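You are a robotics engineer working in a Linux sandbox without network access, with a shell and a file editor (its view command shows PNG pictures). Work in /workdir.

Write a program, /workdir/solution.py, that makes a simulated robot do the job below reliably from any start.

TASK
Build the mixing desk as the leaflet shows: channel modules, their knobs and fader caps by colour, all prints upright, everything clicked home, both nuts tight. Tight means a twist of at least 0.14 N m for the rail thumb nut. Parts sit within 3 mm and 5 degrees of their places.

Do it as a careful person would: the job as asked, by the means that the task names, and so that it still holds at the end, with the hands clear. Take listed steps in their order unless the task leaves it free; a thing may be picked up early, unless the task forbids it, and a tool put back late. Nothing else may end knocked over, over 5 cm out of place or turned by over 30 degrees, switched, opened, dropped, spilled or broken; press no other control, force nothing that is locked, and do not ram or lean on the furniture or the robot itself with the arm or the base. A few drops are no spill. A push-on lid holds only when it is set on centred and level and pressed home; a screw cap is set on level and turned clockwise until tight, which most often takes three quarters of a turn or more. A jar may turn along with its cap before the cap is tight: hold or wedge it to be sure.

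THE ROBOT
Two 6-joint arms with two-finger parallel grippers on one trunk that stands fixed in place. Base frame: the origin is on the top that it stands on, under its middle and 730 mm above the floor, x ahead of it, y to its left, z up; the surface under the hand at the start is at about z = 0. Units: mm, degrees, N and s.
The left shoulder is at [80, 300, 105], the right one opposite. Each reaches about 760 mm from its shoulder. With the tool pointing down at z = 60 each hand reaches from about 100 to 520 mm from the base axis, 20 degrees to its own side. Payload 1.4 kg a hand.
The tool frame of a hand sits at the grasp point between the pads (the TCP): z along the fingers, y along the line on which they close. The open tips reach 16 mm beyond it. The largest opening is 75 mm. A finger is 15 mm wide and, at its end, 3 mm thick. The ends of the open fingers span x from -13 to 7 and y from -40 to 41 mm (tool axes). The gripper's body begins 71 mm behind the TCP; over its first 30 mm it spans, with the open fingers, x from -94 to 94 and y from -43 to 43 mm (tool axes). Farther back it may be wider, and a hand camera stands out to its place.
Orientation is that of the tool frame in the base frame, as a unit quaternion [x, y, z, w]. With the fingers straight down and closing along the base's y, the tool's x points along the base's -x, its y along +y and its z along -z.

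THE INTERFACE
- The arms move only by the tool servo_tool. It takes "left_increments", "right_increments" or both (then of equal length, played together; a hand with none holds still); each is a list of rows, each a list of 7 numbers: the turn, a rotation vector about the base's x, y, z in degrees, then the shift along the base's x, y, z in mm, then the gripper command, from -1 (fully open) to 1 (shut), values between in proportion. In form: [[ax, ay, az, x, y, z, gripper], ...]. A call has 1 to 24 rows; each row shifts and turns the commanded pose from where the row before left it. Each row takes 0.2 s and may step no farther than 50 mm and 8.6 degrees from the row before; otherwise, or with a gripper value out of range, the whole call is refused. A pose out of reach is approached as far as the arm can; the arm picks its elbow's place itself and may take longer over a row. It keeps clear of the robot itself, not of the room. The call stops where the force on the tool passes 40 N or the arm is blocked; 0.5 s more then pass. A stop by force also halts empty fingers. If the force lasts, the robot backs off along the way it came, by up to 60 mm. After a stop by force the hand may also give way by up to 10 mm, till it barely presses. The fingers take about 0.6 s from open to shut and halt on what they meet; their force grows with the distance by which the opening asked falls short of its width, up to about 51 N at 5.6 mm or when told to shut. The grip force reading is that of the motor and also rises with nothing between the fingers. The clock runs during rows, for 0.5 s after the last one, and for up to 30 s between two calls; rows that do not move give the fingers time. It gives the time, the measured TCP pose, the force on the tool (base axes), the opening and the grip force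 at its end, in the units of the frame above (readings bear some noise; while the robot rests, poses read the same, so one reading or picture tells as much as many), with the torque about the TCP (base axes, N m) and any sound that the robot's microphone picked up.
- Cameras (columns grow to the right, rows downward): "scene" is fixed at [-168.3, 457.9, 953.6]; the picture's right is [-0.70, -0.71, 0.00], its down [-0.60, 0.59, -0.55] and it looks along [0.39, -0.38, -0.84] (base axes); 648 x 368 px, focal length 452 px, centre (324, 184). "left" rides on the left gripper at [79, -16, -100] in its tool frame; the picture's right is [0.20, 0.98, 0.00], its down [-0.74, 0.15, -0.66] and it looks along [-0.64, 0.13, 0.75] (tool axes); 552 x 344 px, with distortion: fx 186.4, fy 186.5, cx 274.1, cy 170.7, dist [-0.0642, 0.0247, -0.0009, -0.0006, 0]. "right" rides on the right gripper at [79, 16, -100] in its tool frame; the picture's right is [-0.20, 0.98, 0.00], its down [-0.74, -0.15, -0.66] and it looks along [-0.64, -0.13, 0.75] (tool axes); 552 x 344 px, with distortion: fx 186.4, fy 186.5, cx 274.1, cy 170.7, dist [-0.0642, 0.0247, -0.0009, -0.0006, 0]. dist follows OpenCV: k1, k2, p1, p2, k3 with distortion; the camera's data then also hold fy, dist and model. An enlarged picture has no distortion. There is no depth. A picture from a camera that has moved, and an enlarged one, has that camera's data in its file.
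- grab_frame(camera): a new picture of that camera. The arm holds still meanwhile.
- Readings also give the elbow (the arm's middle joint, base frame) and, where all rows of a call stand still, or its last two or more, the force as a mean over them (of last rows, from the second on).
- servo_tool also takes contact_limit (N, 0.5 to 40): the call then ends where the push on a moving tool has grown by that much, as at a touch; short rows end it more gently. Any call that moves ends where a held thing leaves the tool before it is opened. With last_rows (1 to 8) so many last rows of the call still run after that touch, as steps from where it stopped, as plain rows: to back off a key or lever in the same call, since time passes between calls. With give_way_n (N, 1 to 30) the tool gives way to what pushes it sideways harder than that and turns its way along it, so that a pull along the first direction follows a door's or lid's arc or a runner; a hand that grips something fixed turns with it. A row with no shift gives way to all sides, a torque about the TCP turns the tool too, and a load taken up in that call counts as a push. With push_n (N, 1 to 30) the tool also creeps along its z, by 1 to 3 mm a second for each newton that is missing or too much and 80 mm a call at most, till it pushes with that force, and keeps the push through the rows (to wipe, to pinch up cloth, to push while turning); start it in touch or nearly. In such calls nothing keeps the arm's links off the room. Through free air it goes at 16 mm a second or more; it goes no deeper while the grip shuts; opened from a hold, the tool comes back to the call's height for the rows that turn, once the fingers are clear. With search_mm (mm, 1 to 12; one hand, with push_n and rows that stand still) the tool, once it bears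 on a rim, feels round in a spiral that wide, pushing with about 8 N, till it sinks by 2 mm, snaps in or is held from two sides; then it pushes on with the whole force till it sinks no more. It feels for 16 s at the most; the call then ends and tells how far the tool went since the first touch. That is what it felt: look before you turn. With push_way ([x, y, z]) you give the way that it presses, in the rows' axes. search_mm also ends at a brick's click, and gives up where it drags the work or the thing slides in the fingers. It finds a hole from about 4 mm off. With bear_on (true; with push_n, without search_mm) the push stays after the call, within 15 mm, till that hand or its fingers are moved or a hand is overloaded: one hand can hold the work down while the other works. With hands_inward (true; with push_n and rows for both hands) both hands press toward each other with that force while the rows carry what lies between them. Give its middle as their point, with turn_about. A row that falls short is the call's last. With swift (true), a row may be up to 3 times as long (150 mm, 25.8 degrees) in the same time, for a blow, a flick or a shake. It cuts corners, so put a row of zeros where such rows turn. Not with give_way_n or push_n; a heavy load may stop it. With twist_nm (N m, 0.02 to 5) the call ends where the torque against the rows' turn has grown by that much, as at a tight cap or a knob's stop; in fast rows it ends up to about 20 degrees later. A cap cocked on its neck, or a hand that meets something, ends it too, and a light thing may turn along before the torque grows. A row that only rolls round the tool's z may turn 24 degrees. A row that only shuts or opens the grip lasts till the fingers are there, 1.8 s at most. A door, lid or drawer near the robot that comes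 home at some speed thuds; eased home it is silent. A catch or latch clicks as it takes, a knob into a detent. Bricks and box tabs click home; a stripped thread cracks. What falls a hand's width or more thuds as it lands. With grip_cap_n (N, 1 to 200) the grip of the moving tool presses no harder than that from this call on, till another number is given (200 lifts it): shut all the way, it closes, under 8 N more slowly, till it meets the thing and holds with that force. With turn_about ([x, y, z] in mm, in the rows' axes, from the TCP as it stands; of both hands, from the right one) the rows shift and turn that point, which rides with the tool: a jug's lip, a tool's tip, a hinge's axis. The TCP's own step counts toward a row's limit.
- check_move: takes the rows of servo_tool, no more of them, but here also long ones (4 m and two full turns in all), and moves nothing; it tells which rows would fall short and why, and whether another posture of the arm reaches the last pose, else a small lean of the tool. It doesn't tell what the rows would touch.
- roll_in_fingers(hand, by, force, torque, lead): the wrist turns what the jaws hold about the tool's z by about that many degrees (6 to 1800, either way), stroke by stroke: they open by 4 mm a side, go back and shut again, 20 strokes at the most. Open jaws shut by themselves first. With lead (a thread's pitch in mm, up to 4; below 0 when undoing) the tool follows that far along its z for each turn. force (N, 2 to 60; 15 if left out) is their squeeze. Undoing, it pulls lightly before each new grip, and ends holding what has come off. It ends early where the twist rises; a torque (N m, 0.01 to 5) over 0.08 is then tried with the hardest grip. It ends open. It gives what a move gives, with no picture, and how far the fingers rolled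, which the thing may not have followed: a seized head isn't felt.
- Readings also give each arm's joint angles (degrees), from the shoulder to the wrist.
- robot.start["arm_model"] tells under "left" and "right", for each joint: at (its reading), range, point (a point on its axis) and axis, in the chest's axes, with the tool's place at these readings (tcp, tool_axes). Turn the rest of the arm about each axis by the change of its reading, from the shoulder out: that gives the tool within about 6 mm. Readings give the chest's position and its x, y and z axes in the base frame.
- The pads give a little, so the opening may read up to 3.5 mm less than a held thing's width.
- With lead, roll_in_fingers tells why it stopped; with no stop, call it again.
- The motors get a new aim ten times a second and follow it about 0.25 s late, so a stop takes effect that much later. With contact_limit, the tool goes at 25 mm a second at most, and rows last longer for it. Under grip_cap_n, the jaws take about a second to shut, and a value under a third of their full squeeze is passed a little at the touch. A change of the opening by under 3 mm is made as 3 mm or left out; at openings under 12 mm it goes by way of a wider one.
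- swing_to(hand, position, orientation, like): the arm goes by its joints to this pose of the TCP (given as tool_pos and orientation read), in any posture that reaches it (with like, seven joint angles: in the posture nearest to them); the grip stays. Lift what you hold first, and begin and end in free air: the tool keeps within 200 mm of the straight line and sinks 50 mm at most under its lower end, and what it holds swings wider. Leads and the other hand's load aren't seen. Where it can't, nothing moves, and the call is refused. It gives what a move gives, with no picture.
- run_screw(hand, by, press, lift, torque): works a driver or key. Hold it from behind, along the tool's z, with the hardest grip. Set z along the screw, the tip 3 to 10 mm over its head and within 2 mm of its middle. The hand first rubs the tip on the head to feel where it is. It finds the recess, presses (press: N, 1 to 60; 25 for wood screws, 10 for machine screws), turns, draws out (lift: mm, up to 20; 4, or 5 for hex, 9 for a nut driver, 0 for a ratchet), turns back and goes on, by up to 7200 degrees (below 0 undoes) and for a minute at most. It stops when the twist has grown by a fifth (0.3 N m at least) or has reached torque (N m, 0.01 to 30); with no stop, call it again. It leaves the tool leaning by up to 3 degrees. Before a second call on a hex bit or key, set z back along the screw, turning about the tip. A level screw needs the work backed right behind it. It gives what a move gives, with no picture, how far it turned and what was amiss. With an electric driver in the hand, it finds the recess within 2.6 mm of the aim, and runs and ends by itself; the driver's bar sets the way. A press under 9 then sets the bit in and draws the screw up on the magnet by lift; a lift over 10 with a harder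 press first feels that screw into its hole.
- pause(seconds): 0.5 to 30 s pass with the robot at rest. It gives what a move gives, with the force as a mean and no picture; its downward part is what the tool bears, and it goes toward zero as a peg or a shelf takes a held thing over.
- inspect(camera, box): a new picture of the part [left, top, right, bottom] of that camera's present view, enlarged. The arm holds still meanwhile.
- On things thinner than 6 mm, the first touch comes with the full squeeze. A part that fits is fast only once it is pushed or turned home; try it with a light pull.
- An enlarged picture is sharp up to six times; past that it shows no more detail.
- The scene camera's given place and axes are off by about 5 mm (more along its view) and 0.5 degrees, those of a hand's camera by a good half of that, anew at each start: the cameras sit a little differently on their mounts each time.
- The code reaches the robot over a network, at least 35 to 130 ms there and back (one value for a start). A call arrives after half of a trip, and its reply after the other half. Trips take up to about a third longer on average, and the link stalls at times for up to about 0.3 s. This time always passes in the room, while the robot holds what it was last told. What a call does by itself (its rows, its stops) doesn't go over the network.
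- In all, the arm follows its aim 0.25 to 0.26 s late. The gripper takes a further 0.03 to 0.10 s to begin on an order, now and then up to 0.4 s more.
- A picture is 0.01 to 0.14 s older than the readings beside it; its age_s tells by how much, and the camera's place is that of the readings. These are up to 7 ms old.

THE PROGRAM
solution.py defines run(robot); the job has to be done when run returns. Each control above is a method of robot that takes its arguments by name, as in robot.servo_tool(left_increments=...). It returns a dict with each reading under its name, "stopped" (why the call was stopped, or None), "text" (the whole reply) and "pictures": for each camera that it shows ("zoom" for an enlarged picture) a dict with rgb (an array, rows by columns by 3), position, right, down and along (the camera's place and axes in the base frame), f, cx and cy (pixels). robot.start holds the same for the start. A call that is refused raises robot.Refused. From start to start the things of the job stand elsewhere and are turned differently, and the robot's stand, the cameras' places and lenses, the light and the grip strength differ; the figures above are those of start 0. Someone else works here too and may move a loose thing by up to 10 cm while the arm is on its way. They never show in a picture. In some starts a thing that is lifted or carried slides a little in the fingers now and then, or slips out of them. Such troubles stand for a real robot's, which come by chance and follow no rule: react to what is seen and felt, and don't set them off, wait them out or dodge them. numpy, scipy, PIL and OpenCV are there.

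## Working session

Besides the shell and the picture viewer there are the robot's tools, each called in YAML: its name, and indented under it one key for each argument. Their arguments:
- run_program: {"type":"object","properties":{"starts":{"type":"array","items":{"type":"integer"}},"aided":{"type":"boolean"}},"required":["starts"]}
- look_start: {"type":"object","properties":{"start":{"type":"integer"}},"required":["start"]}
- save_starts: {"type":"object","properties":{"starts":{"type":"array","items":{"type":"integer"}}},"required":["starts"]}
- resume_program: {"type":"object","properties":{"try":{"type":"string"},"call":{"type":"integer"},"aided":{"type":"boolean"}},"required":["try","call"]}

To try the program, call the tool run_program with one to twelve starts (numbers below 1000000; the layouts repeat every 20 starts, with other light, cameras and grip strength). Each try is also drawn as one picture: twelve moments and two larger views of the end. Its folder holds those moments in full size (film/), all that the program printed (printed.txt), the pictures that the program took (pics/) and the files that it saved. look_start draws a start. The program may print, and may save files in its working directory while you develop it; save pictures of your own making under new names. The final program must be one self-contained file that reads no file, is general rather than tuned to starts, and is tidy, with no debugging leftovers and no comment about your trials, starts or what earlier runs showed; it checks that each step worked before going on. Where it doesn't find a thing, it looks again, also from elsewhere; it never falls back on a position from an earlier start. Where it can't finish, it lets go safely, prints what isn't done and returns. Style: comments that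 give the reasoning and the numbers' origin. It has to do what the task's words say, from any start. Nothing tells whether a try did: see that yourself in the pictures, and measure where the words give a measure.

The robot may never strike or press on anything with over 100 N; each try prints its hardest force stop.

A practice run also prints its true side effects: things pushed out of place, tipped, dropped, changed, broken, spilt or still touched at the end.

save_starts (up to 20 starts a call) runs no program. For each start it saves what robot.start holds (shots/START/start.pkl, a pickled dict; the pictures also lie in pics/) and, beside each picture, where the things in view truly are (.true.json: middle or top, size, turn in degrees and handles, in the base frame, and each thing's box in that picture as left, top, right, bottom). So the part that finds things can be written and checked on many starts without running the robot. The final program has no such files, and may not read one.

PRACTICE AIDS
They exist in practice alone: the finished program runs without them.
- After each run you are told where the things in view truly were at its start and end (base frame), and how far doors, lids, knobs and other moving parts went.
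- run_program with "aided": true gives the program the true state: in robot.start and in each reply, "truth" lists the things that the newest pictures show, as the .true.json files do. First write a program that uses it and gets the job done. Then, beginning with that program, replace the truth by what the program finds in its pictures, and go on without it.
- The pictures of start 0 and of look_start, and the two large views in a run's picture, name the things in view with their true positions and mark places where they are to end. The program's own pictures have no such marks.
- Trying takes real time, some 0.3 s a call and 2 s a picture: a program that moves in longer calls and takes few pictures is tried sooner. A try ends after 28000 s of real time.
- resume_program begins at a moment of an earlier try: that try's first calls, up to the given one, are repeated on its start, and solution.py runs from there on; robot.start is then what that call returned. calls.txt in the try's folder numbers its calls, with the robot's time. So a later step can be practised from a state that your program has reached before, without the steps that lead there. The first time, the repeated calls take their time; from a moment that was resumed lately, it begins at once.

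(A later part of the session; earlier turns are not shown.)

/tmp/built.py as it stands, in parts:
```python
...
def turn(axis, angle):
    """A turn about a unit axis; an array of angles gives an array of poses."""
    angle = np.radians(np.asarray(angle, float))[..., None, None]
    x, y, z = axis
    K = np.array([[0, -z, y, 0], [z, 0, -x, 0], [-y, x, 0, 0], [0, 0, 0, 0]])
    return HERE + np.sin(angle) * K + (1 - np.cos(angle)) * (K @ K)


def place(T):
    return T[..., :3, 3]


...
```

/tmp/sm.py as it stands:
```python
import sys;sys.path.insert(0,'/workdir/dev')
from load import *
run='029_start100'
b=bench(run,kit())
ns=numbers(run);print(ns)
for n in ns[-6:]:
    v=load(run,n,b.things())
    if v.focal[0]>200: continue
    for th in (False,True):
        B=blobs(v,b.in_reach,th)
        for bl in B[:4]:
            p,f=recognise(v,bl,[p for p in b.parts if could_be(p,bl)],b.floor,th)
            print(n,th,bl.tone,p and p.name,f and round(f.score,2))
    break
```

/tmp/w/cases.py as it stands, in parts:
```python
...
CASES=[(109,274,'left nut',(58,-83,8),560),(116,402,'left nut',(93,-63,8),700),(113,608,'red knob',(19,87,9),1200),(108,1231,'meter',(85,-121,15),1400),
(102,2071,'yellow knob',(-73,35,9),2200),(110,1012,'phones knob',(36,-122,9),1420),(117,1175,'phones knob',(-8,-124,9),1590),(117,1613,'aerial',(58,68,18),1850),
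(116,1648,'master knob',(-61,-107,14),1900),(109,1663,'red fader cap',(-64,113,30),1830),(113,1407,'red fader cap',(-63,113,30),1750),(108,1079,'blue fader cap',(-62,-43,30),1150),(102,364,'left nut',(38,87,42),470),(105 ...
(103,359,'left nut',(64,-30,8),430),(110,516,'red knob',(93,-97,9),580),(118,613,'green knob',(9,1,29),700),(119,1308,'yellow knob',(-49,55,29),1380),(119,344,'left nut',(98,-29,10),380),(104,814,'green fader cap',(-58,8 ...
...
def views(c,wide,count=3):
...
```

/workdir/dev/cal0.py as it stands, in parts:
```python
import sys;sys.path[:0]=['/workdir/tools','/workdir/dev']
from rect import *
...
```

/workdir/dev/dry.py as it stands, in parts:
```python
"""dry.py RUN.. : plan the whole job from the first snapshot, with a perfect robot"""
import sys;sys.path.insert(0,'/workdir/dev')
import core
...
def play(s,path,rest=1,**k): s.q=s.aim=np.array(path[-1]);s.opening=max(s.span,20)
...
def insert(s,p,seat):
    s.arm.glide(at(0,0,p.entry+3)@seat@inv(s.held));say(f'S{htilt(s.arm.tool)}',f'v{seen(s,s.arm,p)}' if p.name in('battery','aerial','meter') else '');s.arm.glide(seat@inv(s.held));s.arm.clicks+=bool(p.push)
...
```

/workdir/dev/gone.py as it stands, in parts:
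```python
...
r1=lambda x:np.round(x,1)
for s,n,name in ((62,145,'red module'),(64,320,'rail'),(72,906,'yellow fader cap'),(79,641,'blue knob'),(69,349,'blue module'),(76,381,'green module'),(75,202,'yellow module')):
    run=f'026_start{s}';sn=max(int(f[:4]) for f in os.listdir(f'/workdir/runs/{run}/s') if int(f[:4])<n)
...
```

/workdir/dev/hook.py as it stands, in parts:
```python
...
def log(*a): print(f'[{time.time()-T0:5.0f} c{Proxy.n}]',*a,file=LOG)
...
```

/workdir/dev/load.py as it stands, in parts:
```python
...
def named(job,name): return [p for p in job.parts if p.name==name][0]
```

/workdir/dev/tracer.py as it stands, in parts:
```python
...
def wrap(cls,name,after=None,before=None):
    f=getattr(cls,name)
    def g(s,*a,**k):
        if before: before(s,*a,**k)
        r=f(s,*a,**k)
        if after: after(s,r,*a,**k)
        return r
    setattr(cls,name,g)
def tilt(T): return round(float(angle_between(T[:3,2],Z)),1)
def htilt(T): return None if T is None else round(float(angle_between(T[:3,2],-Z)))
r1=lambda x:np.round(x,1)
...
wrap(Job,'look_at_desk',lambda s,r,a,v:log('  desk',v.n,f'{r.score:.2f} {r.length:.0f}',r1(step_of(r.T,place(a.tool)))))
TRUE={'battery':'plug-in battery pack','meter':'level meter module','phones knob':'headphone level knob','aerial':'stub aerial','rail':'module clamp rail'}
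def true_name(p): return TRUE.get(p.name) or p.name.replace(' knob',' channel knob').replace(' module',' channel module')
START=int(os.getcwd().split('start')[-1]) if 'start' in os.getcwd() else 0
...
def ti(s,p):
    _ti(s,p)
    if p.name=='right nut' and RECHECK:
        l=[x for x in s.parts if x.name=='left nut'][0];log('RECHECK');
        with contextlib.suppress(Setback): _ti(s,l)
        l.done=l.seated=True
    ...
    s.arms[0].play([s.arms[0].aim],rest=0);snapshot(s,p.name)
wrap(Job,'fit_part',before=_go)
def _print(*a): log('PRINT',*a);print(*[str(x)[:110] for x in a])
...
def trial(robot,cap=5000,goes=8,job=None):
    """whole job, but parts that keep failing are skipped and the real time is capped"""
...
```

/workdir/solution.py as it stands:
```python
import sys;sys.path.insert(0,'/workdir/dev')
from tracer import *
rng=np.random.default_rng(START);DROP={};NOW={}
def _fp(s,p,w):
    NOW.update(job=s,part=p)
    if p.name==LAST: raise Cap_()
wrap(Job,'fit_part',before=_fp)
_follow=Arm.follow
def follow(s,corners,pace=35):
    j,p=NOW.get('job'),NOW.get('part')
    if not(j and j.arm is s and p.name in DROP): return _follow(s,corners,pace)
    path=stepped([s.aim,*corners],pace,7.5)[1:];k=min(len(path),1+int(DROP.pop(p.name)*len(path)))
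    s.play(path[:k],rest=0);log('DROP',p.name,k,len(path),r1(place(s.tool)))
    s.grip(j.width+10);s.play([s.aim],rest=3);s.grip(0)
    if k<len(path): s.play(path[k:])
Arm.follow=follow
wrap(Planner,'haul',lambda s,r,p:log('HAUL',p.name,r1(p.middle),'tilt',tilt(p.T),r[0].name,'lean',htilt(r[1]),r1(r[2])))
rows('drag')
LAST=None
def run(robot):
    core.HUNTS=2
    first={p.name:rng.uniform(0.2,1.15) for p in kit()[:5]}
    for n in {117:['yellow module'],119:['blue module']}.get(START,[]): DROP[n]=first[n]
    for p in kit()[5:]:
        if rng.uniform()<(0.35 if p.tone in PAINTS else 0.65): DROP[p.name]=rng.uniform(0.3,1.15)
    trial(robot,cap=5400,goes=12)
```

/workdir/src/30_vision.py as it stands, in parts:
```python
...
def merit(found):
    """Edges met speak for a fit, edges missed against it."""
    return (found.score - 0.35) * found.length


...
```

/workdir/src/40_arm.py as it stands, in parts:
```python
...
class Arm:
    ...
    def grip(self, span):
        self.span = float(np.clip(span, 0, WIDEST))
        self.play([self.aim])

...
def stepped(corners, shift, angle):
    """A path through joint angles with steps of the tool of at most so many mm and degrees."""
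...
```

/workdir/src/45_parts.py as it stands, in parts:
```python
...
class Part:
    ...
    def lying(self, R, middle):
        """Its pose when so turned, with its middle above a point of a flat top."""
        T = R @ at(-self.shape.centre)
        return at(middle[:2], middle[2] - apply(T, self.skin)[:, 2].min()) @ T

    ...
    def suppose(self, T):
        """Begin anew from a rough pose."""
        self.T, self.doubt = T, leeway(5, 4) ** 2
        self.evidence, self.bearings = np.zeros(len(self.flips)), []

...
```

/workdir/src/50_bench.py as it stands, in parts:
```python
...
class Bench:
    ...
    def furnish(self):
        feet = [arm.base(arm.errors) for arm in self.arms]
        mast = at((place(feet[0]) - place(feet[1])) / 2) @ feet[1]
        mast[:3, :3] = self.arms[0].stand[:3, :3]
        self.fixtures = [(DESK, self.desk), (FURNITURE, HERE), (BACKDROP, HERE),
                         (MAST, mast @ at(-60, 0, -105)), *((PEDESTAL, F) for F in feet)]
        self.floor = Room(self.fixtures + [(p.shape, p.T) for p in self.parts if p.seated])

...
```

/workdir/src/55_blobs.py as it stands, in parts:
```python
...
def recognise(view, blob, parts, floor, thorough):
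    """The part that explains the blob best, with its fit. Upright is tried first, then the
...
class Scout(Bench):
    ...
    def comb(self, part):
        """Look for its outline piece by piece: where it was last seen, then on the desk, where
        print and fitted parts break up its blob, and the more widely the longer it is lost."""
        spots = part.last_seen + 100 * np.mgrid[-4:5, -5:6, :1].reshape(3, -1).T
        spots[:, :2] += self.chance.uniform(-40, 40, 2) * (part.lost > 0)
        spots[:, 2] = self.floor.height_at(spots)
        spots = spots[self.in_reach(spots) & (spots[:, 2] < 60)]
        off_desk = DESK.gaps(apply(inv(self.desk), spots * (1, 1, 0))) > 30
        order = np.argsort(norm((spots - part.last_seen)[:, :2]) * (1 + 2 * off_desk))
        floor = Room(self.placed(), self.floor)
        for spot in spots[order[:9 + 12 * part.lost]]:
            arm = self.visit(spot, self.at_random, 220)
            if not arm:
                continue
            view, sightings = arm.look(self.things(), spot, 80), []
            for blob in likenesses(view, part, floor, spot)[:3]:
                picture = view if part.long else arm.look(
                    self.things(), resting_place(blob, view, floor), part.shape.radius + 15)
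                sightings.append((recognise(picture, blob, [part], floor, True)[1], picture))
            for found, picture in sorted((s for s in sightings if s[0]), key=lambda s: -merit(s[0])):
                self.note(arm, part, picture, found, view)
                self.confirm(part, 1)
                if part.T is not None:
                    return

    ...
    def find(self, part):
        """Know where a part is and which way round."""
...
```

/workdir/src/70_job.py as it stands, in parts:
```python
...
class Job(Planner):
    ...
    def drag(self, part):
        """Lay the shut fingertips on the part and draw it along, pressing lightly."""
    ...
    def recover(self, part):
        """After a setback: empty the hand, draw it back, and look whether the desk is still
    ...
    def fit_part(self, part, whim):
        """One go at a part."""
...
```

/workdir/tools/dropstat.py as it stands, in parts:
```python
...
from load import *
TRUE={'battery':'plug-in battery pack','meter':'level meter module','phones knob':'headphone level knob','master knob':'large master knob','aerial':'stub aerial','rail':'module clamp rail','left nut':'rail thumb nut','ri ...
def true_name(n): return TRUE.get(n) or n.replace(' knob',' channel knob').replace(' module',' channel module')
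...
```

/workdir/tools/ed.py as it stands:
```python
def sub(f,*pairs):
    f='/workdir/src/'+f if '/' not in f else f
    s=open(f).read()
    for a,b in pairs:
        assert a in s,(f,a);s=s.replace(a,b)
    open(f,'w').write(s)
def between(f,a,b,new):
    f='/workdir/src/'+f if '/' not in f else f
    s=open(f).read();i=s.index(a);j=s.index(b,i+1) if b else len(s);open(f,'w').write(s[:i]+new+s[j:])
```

```bash
cd /workdir; cat > /tmp/w/e2.py <<'E'
import sys;sys.path.insert(0,'/workdir/tools')
from ed import *
f='/workdir/src/55_blobs.py'
sub(f,
('''                sightings.append((recognise(picture, blob, [part], floor, True)[1], picture))
            for found, picture in sorted((s for s in sightings if s[0]), key=lambda s: -merit(s[0])):
''','''                _, found = recognise(picture, blob, [part], floor, True)
                sightings += [(found, picture)] if found else []
            for found, picture in sorted(sightings, key=lambda sighting: -merit(sighting[0])):
'''))
E
python /tmp/w/e2.py; awk 'length>100' src/*.py
cat > dev/drops3.py <<'E'
import sys;sys.path.insert(0,'/workdir/dev')
from tracer import *
rng=np.random.default_rng(START);DROP={};NOW={}
wrap(Job,'fit_part',before=lambda s,p,w:NOW.update(job=s,part=p))
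_follow=Arm.follow
def follow(s,corners,pace=35):
    j,p=NOW.get('job'),NOW.get('part')
    if not(j and j.arm is s and p.name in DROP and NOW.get('seat')): return _follow(s,corners,pace)
    path=stepped([s.aim,*corners],pace,7.5)[1:];k=max(1,len(path)-DROP.pop(p.name))
    s.play(path[:k],rest=0);log('DROP',p.name,k,len(path),r1(place(s.tool)))
    s.grip(j.width+10);s.play([s.aim],rest=3);s.grip(0)
    if k<len(path): s.play(path[k:])
Arm.follow=follow
wrap(Job,'seat',before=lambda s,p,t:NOW.update(seat=True))
wrap(Job,'pick',before=lambda s,p,t:NOW.update(seat=False))
wrap(Planner,'haul',lambda s,r,p:log('HAUL',p.name,r1(p.middle),'tilt',tilt(p.T),r[0].name,'lean',htilt(r[1]),r1(r[2])))
wrap(Scout,'comb',lambda s,r,p:log('COMBED',p.name,p.T is not None),lambda s,p:log('COMB',p.name,r1(p.last_seen)))
_gl=Arm.glide
def gl(s,*a,**k):
    _gl(s,*a,**k)
    if NOW.get('drag'): log('   drag',r1(place(s.tool)),s.force.round())
Arm.glide=gl
PLANS=[['red module','yellow module','green module','blue module','rail','left nut','right nut','aerial','phones knob'],
       ['red module','red fader cap','red knob','master knob','phones knob','aerial','meter'],
       ['blue module','phones knob','master knob','blue knob','blue fader cap','meter','aerial'],
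       ['yellow module','battery','aerial','yellow fader cap','master knob','phones knob','yellow knob']]
def assemble(s):
    by={p.name:p for p in s.parts}
    if START%4 in(1,2):
        for name in (['green knob','battery'] if START%4==1 else ['green fader cap','left nut']):
            try:
                p=by[name];s.find(p);m=p.middle;NOW['drag']=True;s.drag(p);NOW['drag']=False;s.find(p);log('DRAGGED',name,r1(p.middle-m),tilt(p.T))
            except Setback as e: log('DRAGFAIL',name,e)
            except Exception:
                import traceback;log('BUG',traceback.format_exc())
            NOW['drag']=False
    for name in PLANS[START%4]:
        p=by[name];n=0
        if not isinstance(p,(Module,Rail,Battery)): DROP[name]=int(rng.choice([0,0,1,2,3]))
        while not p.done and n<8 and p.lost<1:
            try: s.fit_part(p,0.7*max(n-1,0))
            except (Setback,ValueError) as why: core.print(f'{name}: {why}');n+=1;s.recover(p)
        if not p.done: core.print('SKIP',name)
        s.furnish()
Job.assemble=assemble
def run(robot): trial(robot,cap=1900,goes=12)
E
cp dev/drops3.py solution.py; python /tmp/sm.py 2>&1 | tail -3; cd dev; cat dry.py | head -40
```

```text
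46 True yellow None None
46 True orange None None
46 True green None None
"""dry.py RUN.. : plan the whole job from the first snapshot, with a perfect robot"""
import sys;sys.path.insert(0,'/workdir/dev')
import core
from load import *
from cmp import first
OUT=[];STAT={}
def say(*a): OUT.append(' '.join(map(str,a)))
def htilt(T): return round(float(angle_between(T[:3,2],-Z)))
def play(s,path,rest=1,**k): s.q=s.aim=np.array(path[-1]);s.opening=max(s.span,20)
Arm.play=play;Arm.look=lambda *a,**k:None
Scout.inspect=lambda s,a,p:True
Scout.confirm=lambda *a,**k:None
def find(s,p):
    if p.T is None: p.T=p.was
Scout.find=find
Job.check_grip=lambda s:None
def lal(s,p): s.arm.load=balls(apply(s.held,p.skin[::3]),2);s.arm.opening=s.width
Job.look_at_load=lal
def seen(s,arm,part):
    fr=arm.frames(arm.q);v=View(arm.lens,arm.camera(arm.q),[(UPPER_ARM,fr[1]),(hand_shape(round(s.width+1)),fr[5]),*[(p.shape,p.T) for p in s.parts if p.seated],(part.shape,arm.tool@s.held)])
    e=v.edges(DESK,HERE);return int(e.weight@e.length)
def insert(s,p,seat):
    s.arm.glide(at(0,0,p.entry+3)@seat@inv(s.held));say(f'S{htilt(s.arm.tool)}',f'v{seen(s,s.arm,p)}' if p.name in('battery','aerial','meter') else '');s.arm.glide(seat@inv(s.held));s.arm.clicks+=bool(p.push)
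Job.insert=insert;Job.near_seat=lambda *a,**k:True;Job.press=lambda *a,**k:False;Job.touch=lambda *a,**k:None;Arm.relax=lambda s:None;Bench.check_desk=lambda s:None
def forget(p,nearby=False):
    if p.T is None: return
    T=p.T;up=T[2,:3];R=max((r@s for r in p.rests[not p.stands:] for s in p.same),key=lambda R:R[2,:3]@up)
    c=apply(T,p.shape.centre);Q=nudge(np.r_[swing(T[:3,:3]@R[2,:3],Z),0,0,0])@at(-place(T))@T
    p.was=p.lying(Q,np.r_[c[:2],JOB.floor.height_at(c)]) if p.moved else T;p.moved=False;p.T=None
Part.forget=forget;Part.moved=False
_pd=Job.put_down
def pd(s,p,t): say('PUT',int(angle_between((t@s.held)[:3,2],Z)));p.moved=True;_pd(s,p,t)
Job.put_down=pd
def tighten(s,p):
    arm,tools=s.stroke(p);arm.span=open_for(22);s.go(arm,arm.joints(backed(tools[0],BACK)));p.T=p.seat;p.done=True;say(f'str{len(tools)}')
Job.tighten=tighten
_ch=Planner.choose
def ch(s,p,w):
    r=_ch(s,p,w);r.arm and say(f'{r.arm.name[0].upper()}{r.cost:.1f}/{htilt(r.tool)}');return r
Planner.choose=ch
```

```bash
cat > /tmp/w/sm2.py <<'E'
from cases import *
job,p,mid,W=views(CASES[6],False,3)
def play(s,path,rest=1,**k): s.q=s.aim=np.array(path[-1])
Arm.play=play
n=[0]
def look(s,b,point=None,radius=0):
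    n[0]+=1;print('look',np.round(point) if point is not None else None,round(radius),end=' | ');v=copy.copy(W[0]);v.blockers=list(v.blockers);return v
Arm.look=look
t=time.time();job.comb(p);print('\n',p.T is not None and p.middle,n,time.time()-t)
p=named(job,'aerial');p.T=None;p.last_seen=np.array([85,118,59.]);n[0]=0
t=time.time();job.comb(p);print('\n',p.T is not None and p.middle,n,time.time()-t)
p=named(job,'aerial');p.suppose(p.lying(turn(X,90),np.array([-100,-230,BOARD])))
Arm.relax=lambda s:None
job.drag(p);print('drag ok')
E
cd /tmp/w; time python sm2.py 2>&1 | cut -c1-900
```

```text
look [   4. -106.   12.] 80 | look [ -13. -128.    8.] 29 | look [ -11. -108.    8.] 29 | look [-13. -51.  46.] 29 | look [ -11. -128.    9.] 26 | 
 [ -11.04 -128.1     8.91] [5] 3.8000311851501465
look [ 85. 118.   0.] 80 | look [18. 42. 28.] 61 | look [-3. 41. 45.] 61 | look [ 33. -12.  50.] 61 | look [-15. 118.  20.] 80 | look [19. 43. 28.] 61 | look [-3. 42. 45.] 61 | look [34. 10. 36.] 61 | look [85. 18. 26.] 80 | look [20. 32. 36.] 61 | look [ 41. -54.  36.] 61 | look [ -9. -19.  28.] 61 | look [-15.  18.  20.] 80 | look [-23. -19.  28.] 61 | look [-24.  29.  28.] 61 | look [-46. -11.  28.] 61 | look [-115.  118.  -38.] 80 | look [ 85. -82.  22.] 80 | look [  -7. -136.   25.] 61 | look [  33. -143.    9.] 61 | look [ 40. -52.  36.] 61 | look [-15. -82.   0.] 80 | look [-35. -19.  28.] 61 | look [ -97. -128.    8.] 61 | look [ -32. -142.    9.] 61 | look [-115.   18.  -38.] 80 | look [-69. -35.  45.] 61 | look [-75. -56.  45.] 61 | look [-40. -20.  28.] 61 | look [-115.  -82.  -38.] 80 | look [ -64. -143.    9.] 61 | look [ -97. -128.    8.] 61 | look [-69. -36.  45.] 61 | 
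 False [33] 41.76886987686157
drag ok
real	0m47.561s
user	0m48.152s
sys	0m0.484s
```

run_program:
  starts: [160,161,162,163,164,165,166,167,173,174]
  aided: true

```text
start 160: the program ran to its end; ended at 861 s after 646 calls; force stops 0; side effects: none; picture: runs/039_start160/film.png
truly, at the start (base frame, mm): module clamp rail middle [138.0, -37.0, 10.0], turned -60.0 degrees; red channel module middle [429.0, 346.0, 34.0], turned -90.0 degrees; red fader cap middle [242.0, 269.0, 18.0], turned -93.0 degrees; green channel module middle [429.0, 407.0, 34.0], turned -90.0 degrees; yellow channel module middle [429.0, 224.0, 34.0], turned -90.0 degrees; green fader cap middle [275.0, 325.0, 18.0], turned 24.0 degrees; yellow fader cap middle [293.0, 407.0, 18.0], turned -95.0 degrees; blue channel module middle [429.0, 285.0, 34.0], turned -90.0 degrees; blue channel knob middle [234.0, -235.0, 19.0], turned 102.0 degrees; blue fader cap middle [317.0, 365.0, 18.0], turned 115.0 degrees; yellow channel knob middle [244.0, -344.0, 9.0], turned -7.0 degrees; rail thumb nut middle [408.0, -210.0, 18.0], turned 174.0 degrees; rail thumb nut middle [433.0, -258.0, 18.0], turned -13.0 degrees; level meter module middle [483.0, -183.0, 29.0], turned -90.0 degrees; plug-in battery pack middle [464.0, -342.0, 24.0], turned 83.0 degrees; stub aerial middle [403.0, -295.0, 59.0], turned -90.0 degrees
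truly, at the end (base frame, mm): module clamp rail middle [415.0, 60.0, 66.0], turned -90.0 degrees; red channel module middle [353.0, 137.0, 59.0], turned -90.0 degrees; red channel knob middle [289.0, -183.0, 19.0], turned 35.0 degrees; red fader cap middle [242.0, 269.0, 18.0], turned -93.0 degrees; green channel module middle [354.0, 33.0, 59.0], turned -90.0 degrees; yellow channel module middle [354.0, 85.0, 59.0], turned -90.0 degrees; green channel knob middle [198.0, -160.0, 9.0], turned -89.0 degrees; green fader cap middle [275.0, 325.0, 18.0], turned 24.0 degrees; yellow fader cap middle [293.0, 407.0, 18.0], turned -95.0 degrees; blue channel knob middle [234.0, -235.0, 19.0], turned 102.0 degrees; blue fader cap middle [317.0, 365.0, 18.0], turned 115.0 degrees; yellow channel knob middle [244.0, -344.0, 9.0], turned -7.0 degrees; rail thumb nut middle [378.0, -178.0, 18.0], turned -22.0 degrees; level meter module middle [483.0, -183.0, 29.0], turned -90.0 degrees; plug-in battery pack middle [464.0, -343.0, 24.0], turned 84.0 degrees; stub aerial middle [403.0, -295.0, 59.0], turned -90.0 degrees
left nut: it is not between the fingers as it should be
left nut: it is not to be found
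SKIP left nut
right nut: it is no longer where it was
TIME CAP

start 161: the program ran to its end; ended at 917 s after 651 calls; force stops 0; side effects: none; picture: runs/039_start161/film.png
truly, at the start (base frame, mm): module clamp rail middle [145.0, -44.0, 10.0], turned -80.0 degrees; red channel module middle [429.0, 246.0, 34.0], turned -90.0 degrees; red fader cap middle [199.0, 68.0, 14.0], turned -101.0 degrees; green channel module middle [429.0, 307.0, 34.0], turned -90.0 degrees; yellow channel module middle [429.0, 124.0, 34.0], turned -90.0 degrees; yellow fader cap middle [237.0, 294.0, 18.0], turned 124.0 degrees; blue channel module middle [429.0, 185.0, 34.0], turned -90.0 degrees; blue fader cap middle [254.0, 230.0, 18.0], turned 15.0 degrees; rail thumb nut middle [403.0, -275.0, 18.0], turned -90.0 degrees; rail thumb nut middle [403.0, -335.0, 18.0], turned -90.0 degrees; level meter module middle [521.0, -320.0, 27.0], turned 66.0 degrees; plug-in battery pack middle [212.0, -416.0, 29.0], turned 112.0 degrees; stub aerial middle [403.0, -395.0, 59.0], turned -90.0 degrees; headphone level knob middle [363.0, -259.0, 19.0], turned -179.0 degrees; large master knob middle [338.0, -365.0, 20.0], turned -90.0 degrees; mixing desk case middle [378.0, -75.0, 50.0], turned -90.0 degrees
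truly, at the end (base frame, mm): module clamp rail middle [145.0, -44.0, 10.0], turned -80.0 degrees; red channel module middle [353.0, 37.0, 59.0], turned -90.0 degrees; red channel knob middle [376.0, 37.0, 78.0], turned -82.0 degrees; red fader cap middle [314.0, 37.0, 77.0], turned 91.0 degrees; green channel module middle [429.0, 307.0, 34.0], turned -90.0 degrees; yellow channel module middle [429.0, 124.0, 34.0], turned -90.0 degrees; green channel knob middle [229.0, -194.0, 19.0], turned 148.0 degrees; green fader cap middle [198.0, 205.0, 14.0], turned 124.0 degrees; yellow fader cap middle [237.0, 294.0, 18.0], turned 124.0 degrees; blue channel module middle [429.0, 185.0, 34.0], turned -90.0 degrees; blue channel knob middle [273.0, -360.0, 19.0], turned -90.0 degrees; blue fader cap middle [254.0, 230.0, 18.0], turned 15.0 degrees; rail thumb nut middle [403.0, -275.0, 18.0], turned -90.0 degrees; rail thumb nut middle [403.0, -335.0, 18.0], turned -90.0 degrees; level meter module middle [521.0, -320.0, 27.0], turned 66.0 degrees; plug-in battery pack middle [193.0, -438.0, 17.0], turned 150.0 degrees
red fader cap: it is not between the fingers as it should be
red knob: it is not between the fingers as it should be
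master knob: it is not between the fingers as it should be
phones knob: it is not between the fingers as it should be
aerial: it is not between the fingers as it should be
TIME CAP

start 162: the program ran to its end; ended at 913 s after 631 calls; force stops 0; side effects: none; picture: runs/039_start162/film.png
truly, at the start (base frame, mm): module clamp rail middle [139.0, -117.0, 10.0], turned 104.0 degrees; red channel module middle [429.0, 246.0, 34.0], turned -90.0 degrees; red channel knob middle [195.0, -301.0, 9.0], turned 89.0 degrees; red fader cap middle [231.0, 37.0, 18.0], turned 164.0 degrees; green channel module middle [429.0, 307.0, 34.0], turned -90.0 degrees; yellow channel module middle [429.0, 124.0, 34.0], turned -90.0 degrees; green fader cap middle [187.0, 160.0, 8.0], turned -177.0 degrees; yellow fader cap middle [267.0, 354.0, 8.0], turned 171.0 degrees; blue channel module middle [429.0, 185.0, 34.0], turned -90.0 degrees; blue channel knob middle [273.0, -360.0, 19.0], turned -90.0 degrees; blue fader cap middle [248.0, 208.0, 18.0], turned 47.0 degrees; yellow channel knob middle [222.0, -402.0, 19.0], turned 175.0 degrees; rail thumb nut middle [403.0, -275.0, 18.0], turned -90.0 degrees; rail thumb nut middle [430.0, -328.0, 18.0], turned 130.0 degrees; level meter module middle [483.0, -283.0, 29.0], turned -90.0 degrees; plug-in battery pack middle [380.0, -340.0, 29.0], turned 89.0 degrees
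truly, at the end (base frame, mm): module clamp rail middle [139.0, -117.0, 10.0], turned 104.0 degrees; red channel module middle [429.0, 246.0, 34.0], turned -90.0 degrees; red channel knob middle [195.0, -301.0, 9.0], turned 89.0 degrees; red fader cap middle [231.0, 37.0, 18.0], turned 164.0 degrees; green channel module middle [429.0, 307.0, 34.0], turned -90.0 degrees; yellow channel module middle [429.0, 124.0, 34.0], turned -90.0 degrees; yellow fader cap middle [267.0, 354.0, 8.0], turned 171.0 degrees; blue channel module middle [355.0, -119.0, 59.0], turned -90.0 degrees; blue channel knob middle [273.0, -360.0, 19.0], turned -90.0 degrees; blue fader cap middle [248.0, 208.0, 18.0], turned 47.0 degrees; yellow channel knob middle [222.0, -402.0, 19.0], turned 175.0 degrees; rail thumb nut middle [410.0, -260.0, 20.0], turned -34.0 degrees; level meter module middle [483.0, -283.0, 29.0], turned -90.0 degrees; plug-in battery pack middle [380.0, -340.0, 29.0], turned 89.0 degrees; stub aerial middle [403.0, -395.0, 59.0], turned -90.0 degrees; headphone level knob middle [383.0, -183.0, 58.0], turned -151.0 degrees
phones knob: it is not between the fingers as it should be
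master knob: it is not between the fingers as it should be
TIME CAP

start 163: the program ran to its end; ended at 848 s after 623 calls; force stops 0; side effects: none; picture: runs/039_start163/film.png
truly, at the start (base frame, mm): module clamp rail middle [139.0, -91.0, 10.0], turned -69.0 degrees; red channel module middle [429.0, 246.0, 34.0], turned -90.0 degrees; red channel knob middle [273.0, -313.0, 19.0], turned -90.0 degrees; red fader cap middle [271.0, 114.0, 18.0], turned -17.0 degrees; green channel module middle [406.0, 335.0, 26.0], turned 90.0 degrees; yellow channel module middle [429.0, 124.0, 34.0], turned -90.0 degrees; green channel knob middle [233.0, -263.0, 19.0], turned -116.0 degrees; green fader cap middle [316.0, 174.0, 18.0], turned 153.0 degrees; yellow fader cap middle [293.0, 307.0, 18.0], turned -95.0 degrees; blue channel module middle [429.0, 185.0, 34.0], turned -90.0 degrees; blue channel knob middle [189.0, -354.0, 9.0], turned 90.0 degrees; blue fader cap middle [233.0, 289.0, 18.0], turned -107.0 degrees; yellow channel knob middle [213.0, -411.0, 19.0], turned 47.0 degrees; rail thumb nut middle [403.0, -275.0, 18.0], turned -90.0 degrees; rail thumb nut middle [403.0, -335.0, 18.0], turned -90.0 degrees; level meter module middle [483.0, -283.0, 29.0], turned -90.0 degrees
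truly, at the end (base frame, mm): module clamp rail middle [139.0, -91.0, 10.0], turned -69.0 degrees; red channel module middle [429.0, 246.0, 34.0], turned -90.0 degrees; red channel knob middle [273.0, -313.0, 19.0], turned -90.0 degrees; red fader cap middle [271.0, 114.0, 18.0], turned -17.0 degrees; green channel module middle [433.0, 432.0, 17.0], turned -111.0 degrees; yellow channel module middle [355.0, -15.0, 59.0], turned -90.0 degrees; green channel knob middle [233.0, -263.0, 19.0], turned -116.0 degrees; green fader cap middle [316.0, 174.0, 18.0], turned 153.0 degrees; yellow fader cap middle [316.0, -15.0, 76.0], turned -90.0 degrees; blue channel module middle [429.0, 185.0, 34.0], turned -90.0 degrees; blue channel knob middle [189.0, -354.0, 9.0], turned 90.0 degrees; blue fader cap middle [233.0, 289.0, 18.0], turned -107.0 degrees; yellow channel knob middle [378.0, -15.0, 78.0], turned -83.0 degrees; rail thumb nut middle [403.0, -275.0, 18.0], turned -90.0 degrees; rail thumb nut middle [403.0, -335.0, 18.0], turned -90.0 degrees; level meter module middle [483.0, -282.0, 29.0], turned -90.0 degrees
aerial: it is not to be seen between the fingers
yellow fader cap: it is not between the fingers as it should be
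master knob: it is not between the fingers as it should be
phones knob: it is not between the fingers as it should be
yellow knob: it is not between the fingers as it should be
Not done: red module, green module, blue module, rail, left nut, right nut, red knob, green knob, blue knob, r

start 164: the program ran to its end; ended at 931 s after 736 calls; force stops 0; side effects: none; picture: runs/039_start164/film.png
truly, at the start (base frame, mm): module clamp rail middle [171.0, 12.0, 9.0], turned 77.0 degrees; red channel module middle [429.0, 346.0, 34.0], turned -90.0 degrees; red fader cap middle [193.0, 178.0, 8.0], turned -108.0 degrees; green channel module middle [429.0, 407.0, 34.0], turned -90.0 degrees; yellow channel module middle [429.0, 224.0, 34.0], turned -90.0 degrees; green channel knob middle [166.0, -165.0, 9.0], turned 117.0 degrees; green fader cap middle [219.0, 239.0, 18.0], turned 40.0 degrees; yellow fader cap middle [221.0, 407.0, 18.0], turned 133.0 degrees; blue channel module middle [429.0, 285.0, 34.0], turned -90.0 degrees; blue channel knob middle [197.0, -248.0, 9.0], turned -170.0 degrees; blue fader cap middle [219.0, 365.0, 18.0], turned -142.0 degrees; yellow channel knob middle [207.0, -339.0, 9.0], turned 155.0 degrees; rail thumb nut middle [403.0, -175.0, 18.0], turned -90.0 degrees; rail thumb nut middle [438.0, -238.0, 18.0], turned -120.0 degrees; level meter module middle [483.0, -183.0, 29.0], turned -90.0 degrees; plug-in battery pack middle [538.0, -264.0, 29.0], turned 98.0 degrees
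truly, at the end (base frame, mm): module clamp rail middle [416.0, 60.0, 66.0], turned -90.0 degrees; red channel module middle [354.0, 137.0, 59.0], turned -90.0 degrees; red channel knob middle [248.0, -195.0, 19.0], turned 155.0 degrees; red fader cap middle [193.0, 178.0, 8.0], turned -108.0 degrees; green channel module middle [354.0, 33.0, 59.0], turned -90.0 degrees; yellow channel module middle [354.0, 85.0, 59.0], turned -90.0 degrees; green channel knob middle [166.0, -165.0, 9.0], turned 117.0 degrees; green fader cap middle [219.0, 239.0, 18.0], turned 40.0 degrees; yellow fader cap middle [221.0, 407.0, 18.0], turned 133.0 degrees; blue channel module middle [355.0, -19.0, 59.0], turned -90.0 degrees; blue channel knob middle [197.0, -248.0, 9.0], turned -170.0 degrees; blue fader cap middle [219.0, 365.0, 18.0], turned -142.0 degrees; yellow channel knob middle [207.0, -339.0, 9.0], turned 155.0 degrees; rail thumb nut middle [376.0, 112.0, 70.0], turned -89.0 degrees; rail thumb nut middle [172.0, -43.0, 10.0], turned 28.0 degrees; level meter module middle [483.0, -183.0, 29.0], turned -90.0 degrees
left nut: it is not between the fingers as it should be
left nut: it is not to be found
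SKIP left nut
right nut: it is no longer where it was
right nut: it is not between the fingers as it should be
TIME CAP

start 165: the program ran to its end; ended at 935 s after 759 calls; force stops 0; side effects: none; picture: runs/039_start165/film.png
truly, at the start (base frame, mm): module clamp rail middle [169.0, 7.0, 16.0], turned 58.0 degrees; red channel module middle [429.0, 346.0, 34.0], turned -90.0 degrees; red fader cap middle [210.0, 202.0, 18.0], turned 55.0 degrees; green channel module middle [429.0, 407.0, 34.0], turned -90.0 degrees; yellow channel module middle [429.0, 224.0, 34.0], turned -90.0 degrees; green channel knob middle [196.0, -113.0, 9.0], turned 46.0 degrees; yellow fader cap middle [199.0, 419.0, 14.0], turned -127.0 degrees; blue channel module middle [429.0, 285.0, 34.0], turned -90.0 degrees; blue channel knob middle [295.0, -260.0, 19.0], turned 99.0 degrees; blue fader cap middle [185.0, 360.0, 8.0], turned 45.0 degrees; yellow channel knob middle [295.0, -303.0, 19.0], turned 83.0 degrees; rail thumb nut middle [416.0, -157.0, 18.0], turned -133.0 degrees; rail thumb nut middle [383.0, -250.0, 18.0], turned 156.0 degrees; level meter module middle [483.0, -183.0, 29.0], turned -90.0 degrees; plug-in battery pack middle [538.0, -280.0, 27.0], turned 67.0 degrees; stub aerial middle [403.0, -295.0, 59.0], turned -90.0 degrees
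truly, at the end (base frame, mm): module clamp rail middle [169.0, 7.0, 16.0], turned 58.0 degrees; red channel module middle [354.0, 137.0, 59.0], turned -90.0 degrees; red channel knob middle [377.0, 137.0, 78.0], turned -140.0 degrees; red fader cap middle [315.0, 137.0, 77.0], turned -91.0 degrees; green channel module middle [429.0, 407.0, 34.0], turned -90.0 degrees; yellow channel module middle [429.0, 224.0, 34.0], turned -90.0 degrees; green channel knob middle [172.0, -115.0, 9.0], turned 47.0 degrees; green fader cap middle [215.0, 300.0, 18.0], turned -166.0 degrees; yellow fader cap middle [199.0, 419.0, 14.0], turned -128.0 degrees; blue channel module middle [429.0, 285.0, 34.0], turned -90.0 degrees; blue channel knob middle [295.0, -260.0, 19.0], turned 99.0 degrees; blue fader cap middle [185.0, 360.0, 8.0], turned 45.0 degrees; yellow channel knob middle [295.0, -303.0, 19.0], turned 83.0 degrees; rail thumb nut middle [416.0, -157.0, 18.0], turned -133.0 degrees; rail thumb nut middle [383.0, -250.0, 18.0], turned 156.0 degrees; level meter module middle [483.0, -183.0, 29.0], turned -90.0 degrees
red fader cap: it is not between the fingers as it should be
red knob: it is not between the fingers as it should be
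master knob: it is not between the fingers as it should be
phones knob: it is not between the fingers as it should be
TIME CAP

start 166: the program ran to its end; ended at 947 s after 686 calls; force stops 0; side effects: none; picture: runs/039_start166/film.png
truly, at the start (base frame, mm): module clamp rail middle [162.0, -61.0, 16.0], turned -43.0 degrees; red channel module middle [429.0, 246.0, 34.0], turned -90.0 degrees; red channel knob middle [231.0, -308.0, 19.0], turned -78.0 degrees; green channel module middle [429.0, 307.0, 34.0], turned -90.0 degrees; yellow channel module middle [429.0, 124.0, 34.0], turned -90.0 degrees; green channel knob middle [235.0, -191.0, 19.0], turned -5.0 degrees; green fader cap middle [319.0, 187.0, 18.0], turned 85.0 degrees; yellow fader cap middle [319.0, 322.0, 18.0], turned 51.0 degrees; blue channel module middle [429.0, 185.0, 34.0], turned -90.0 degrees; blue channel knob middle [273.0, -360.0, 19.0], turned -90.0 degrees; blue fader cap middle [256.0, 249.0, 18.0], turned -27.0 degrees; yellow channel knob middle [223.0, -395.0, 19.0], turned 41.0 degrees; rail thumb nut middle [429.0, -272.0, 18.0], turned -176.0 degrees; rail thumb nut middle [426.0, -361.0, 18.0], turned 29.0 degrees; level meter module middle [496.0, -275.0, 29.0], turned -55.0 degrees; plug-in battery pack middle [557.0, -390.0, 29.0], turned -65.0 degrees
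truly, at the end (base frame, mm): module clamp rail middle [162.0, -61.0, 16.0], turned -43.0 degrees; red channel module middle [429.0, 246.0, 34.0], turned -90.0 degrees; red channel knob middle [231.0, -308.0, 19.0], turned -77.0 degrees; red fader cap middle [189.0, 156.0, 8.0], turned 7.0 degrees; green channel module middle [429.0, 307.0, 34.0], turned -90.0 degrees; yellow channel module middle [429.0, 124.0, 34.0], turned -90.0 degrees; green channel knob middle [235.0, -191.0, 19.0], turned -5.0 degrees; green fader cap middle [326.0, 214.0, 18.0], turned 85.0 degrees; yellow fader cap middle [319.0, 322.0, 18.0], turned 51.0 degrees; blue channel module middle [354.0, -119.0, 59.0], turned -90.0 degrees; blue channel knob middle [377.0, -119.0, 78.0], turned -124.0 degrees; blue fader cap middle [315.0, -119.0, 77.0], turned 91.0 degrees; yellow channel knob middle [223.0, -395.0, 19.0], turned 41.0 degrees; rail thumb nut middle [429.0, -272.0, 18.0], turned -176.0 degrees; rail thumb nut middle [413.0, -347.0, 20.0], turned 34.0 degrees; level meter module middle [450.0, -180.0, 54.0], turned -90.0 degrees
phones knob: it is not between the fingers as it should be
master knob: it is not between the fingers as it should be
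blue knob: it is not between the fingers as it should be
blue fader cap: it is not between the fingers as it should be
meter: it is not between the fingers as it should be
aerial: it is not between the fingers as it should be
Not done: red module, yellow module, green module, rail, left nut, right nut, red knob, yellow knob, green kno

start 167: the program ran to its end; ended at 955 s after 723 calls; force stops 0; side effects: none; picture: runs/039_start167/film.png
truly, at the start (base frame, mm): module clamp rail middle [129.0, 89.0, 17.0], turned -122.0 degrees; red channel module middle [379.0, 396.0, 34.0], turned -90.0 degrees; red channel knob middle [161.0, -160.0, 19.0], turned 45.0 degrees; red fader cap middle [148.0, 211.0, 14.0], turned -75.0 degrees; green channel module middle [379.0, 457.0, 34.0], turned -90.0 degrees; yellow channel module middle [379.0, 274.0, 34.0], turned -90.0 degrees; green channel knob middle [142.0, -71.0, 9.0], turned -89.0 degrees; green fader cap middle [265.0, 314.0, 18.0], turned 37.0 degrees; yellow fader cap middle [244.0, 488.0, 14.0], turned -26.0 degrees; blue channel module middle [379.0, 335.0, 34.0], turned -90.0 degrees; blue channel knob middle [215.0, -178.0, 19.0], turned -142.0 degrees; yellow channel knob middle [165.0, -257.0, 19.0], turned -20.0 degrees; rail thumb nut middle [395.0, -122.0, 18.0], turned 128.0 degrees; rail thumb nut middle [388.0, -164.0, 18.0], turned 160.0 degrees; level meter module middle [477.0, -148.0, 25.0], turned 173.0 degrees; plug-in battery pack middle [500.0, -264.0, 29.0], turned -127.0 degrees
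truly, at the end (base frame, mm): module clamp rail middle [129.0, 89.0, 17.0], turned -121.0 degrees; red channel module middle [379.0, 396.0, 34.0], turned -90.0 degrees; red channel knob middle [161.0, -160.0, 19.0], turned 45.0 degrees; red fader cap middle [147.0, 211.0, 13.0], turned -76.0 degrees; green channel module middle [379.0, 457.0, 34.0], turned -90.0 degrees; yellow channel module middle [305.0, 135.0, 59.0], turned -90.0 degrees; green channel knob middle [142.0, -71.0, 9.0], turned -89.0 degrees; green fader cap middle [265.0, 314.0, 18.0], turned 37.0 degrees; yellow fader cap middle [266.0, 135.0, 77.0], turned -90.0 degrees; blue channel module middle [379.0, 335.0, 34.0], turned -90.0 degrees; blue channel knob middle [215.0, -178.0, 19.0], turned -142.0 degrees; blue fader cap middle [213.0, 404.0, 18.0], turned 34.0 degrees; yellow channel knob middle [328.0, 135.0, 78.0], turned -82.0 degrees; rail thumb nut middle [395.0, -122.0, 18.0], turned 128.0 degrees; rail thumb nut middle [388.0, -164.0, 18.0], turned 160.0 degrees; level meter module middle [477.0, -148.0, 25.0], turned 173.0 degrees
aerial: it is not between the fingers as it should be
yellow fader cap: it is not between the fingers as it should be
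master knob: it is no longer where it was
master knob: it is not between the fingers as it should be
phones knob: it is not between the fingers as it should be
yellow knob: it is not between the fingers as it should be
Not done: red module, green module, blue module, rail, left nut, right nut, red knob, green knob, blue knob, r

start 173: the program ran to its end; ended at 844 s after 675 calls; force stops 0; side effects: none; picture: runs/039_start173/film.png
truly, at the start (base frame, mm): module clamp rail middle [183.0, 52.0, 17.0], turned 59.0 degrees; red channel module middle [429.0, 346.0, 34.0], turned -90.0 degrees; red channel knob middle [262.0, -219.0, 19.0], turned -86.0 degrees; red fader cap middle [281.0, 229.0, 18.0], turned -146.0 degrees; green channel module middle [429.0, 407.0, 34.0], turned -90.0 degrees; yellow channel module middle [429.0, 224.0, 34.0], turned -90.0 degrees; green fader cap middle [239.0, 263.0, 18.0], turned 121.0 degrees; yellow fader cap middle [190.0, 370.0, 8.0], turned 163.0 degrees; blue channel module middle [429.0, 285.0, 34.0], turned -90.0 degrees; blue channel knob middle [236.0, -257.0, 19.0], turned 134.0 degrees; blue fader cap middle [240.0, 316.0, 18.0], turned -39.0 degrees; yellow channel knob middle [245.0, -295.0, 19.0], turned 100.0 degrees; rail thumb nut middle [423.0, -161.0, 18.0], turned -57.0 degrees; rail thumb nut middle [446.0, -246.0, 18.0], turned 179.0 degrees; level meter module middle [533.0, -196.0, 27.0], turned -179.0 degrees; plug-in battery pack middle [542.0, -351.0, 16.0], turned -176.0 degrees
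truly, at the end (base frame, mm): module clamp rail middle [183.0, 52.0, 17.0], turned 59.0 degrees; red channel module middle [353.0, 137.0, 59.0], turned -90.0 degrees; red channel knob middle [376.0, 137.0, 78.0], turned -52.0 degrees; red fader cap middle [314.0, 137.0, 77.0], turned -89.0 degrees; green channel module middle [429.0, 407.0, 34.0], turned -90.0 degrees; yellow channel module middle [429.0, 224.0, 34.0], turned -90.0 degrees; green channel knob middle [241.0, -111.0, 19.0], turned 179.0 degrees; green fader cap middle [239.0, 263.0, 18.0], turned 121.0 degrees; yellow fader cap middle [190.0, 370.0, 8.0], turned 163.0 degrees; blue channel module middle [429.0, 285.0, 34.0], turned -90.0 degrees; blue channel knob middle [236.0, -257.0, 19.0], turned 135.0 degrees; blue fader cap middle [240.0, 316.0, 18.0], turned -39.0 degrees; yellow channel knob middle [245.0, -295.0, 19.0], turned 100.0 degrees; rail thumb nut middle [423.0, -161.0, 18.0], turned -57.0 degrees; rail thumb nut middle [446.0, -246.0, 18.0], turned 179.0 degrees; level meter module middle [533.0, -196.0, 27.0], turned -179.0 degrees
red fader cap: it is not between the fingers as it should be
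red knob: it is not between the fingers as it should be
master knob: it is not between the fingers as it should be
TIME CAP

start 174: the program ran to its end; ended at 865 s after 610 calls; force stops 0; side effects: none; picture: runs/039_start174/film.png
truly, at the start (base frame, mm): module clamp rail middle [174.0, -44.0, 10.0], turned 87.0 degrees; red channel module middle [429.0, 46.0, 34.0], turned -90.0 degrees; red channel knob middle [273.0, -513.0, 19.0], turned -90.0 degrees; red fader cap middle [304.0, -66.0, 18.0], turned 179.0 degrees; green channel module middle [429.0, 107.0, 34.0], turned -90.0 degrees; yellow channel module middle [429.0, -76.0, 34.0], turned -90.0 degrees; green channel knob middle [234.0, -486.0, 19.0], turned 59.0 degrees; green fader cap middle [270.0, -12.0, 18.0], turned 157.0 degrees; yellow fader cap middle [317.0, 84.0, 18.0], turned 176.0 degrees; blue channel module middle [429.0, -15.0, 34.0], turned -90.0 degrees; blue channel knob middle [221.0, -532.0, 19.0], turned -149.0 degrees; blue fader cap middle [253.0, 68.0, 18.0], turned 45.0 degrees; rail thumb nut middle [431.0, -453.0, 18.0], turned -161.0 degrees; rail thumb nut middle [403.0, -535.0, 18.0], turned -90.0 degrees; level meter module middle [557.0, -508.0, 27.0], turned -5.0 degrees; plug-in battery pack middle [518.0, -614.0, 29.0], turned 73.0 degrees
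truly, at the end (base frame, mm): module clamp rail middle [174.0, -44.0, 10.0], turned 87.0 degrees; red channel module middle [429.0, 46.0, 34.0], turned -90.0 degrees; red channel knob middle [273.0, -513.0, 19.0], turned -90.0 degrees; red fader cap middle [304.0, -66.0, 18.0], turned 179.0 degrees; green channel module middle [429.0, 107.0, 34.0], turned -90.0 degrees; yellow channel module middle [429.0, -76.0, 34.0], turned -90.0 degrees; green channel knob middle [234.0, -486.0, 19.0], turned 59.0 degrees; green fader cap middle [269.0, -40.0, 18.0], turned 158.0 degrees; yellow fader cap middle [317.0, 84.0, 18.0], turned 176.0 degrees; blue channel module middle [354.0, -319.0, 59.0], turned -90.0 degrees; blue channel knob middle [221.0, -532.0, 19.0], turned -149.0 degrees; blue fader cap middle [253.0, 68.0, 18.0], turned 45.0 degrees; yellow channel knob middle [244.0, -627.0, 19.0], turned -152.0 degrees; rail thumb nut middle [430.0, -459.0, 20.0], turned -178.0 degrees; rail thumb nut middle [403.0, -535.0, 18.0], turned -90.0 degrees; level meter module middle [557.0, -508.0, 27.0], turned -5.0 degrees
phones knob: it is not between the fingers as it should be
master knob: it is not between the fingers as it should be
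TIME CAP
```

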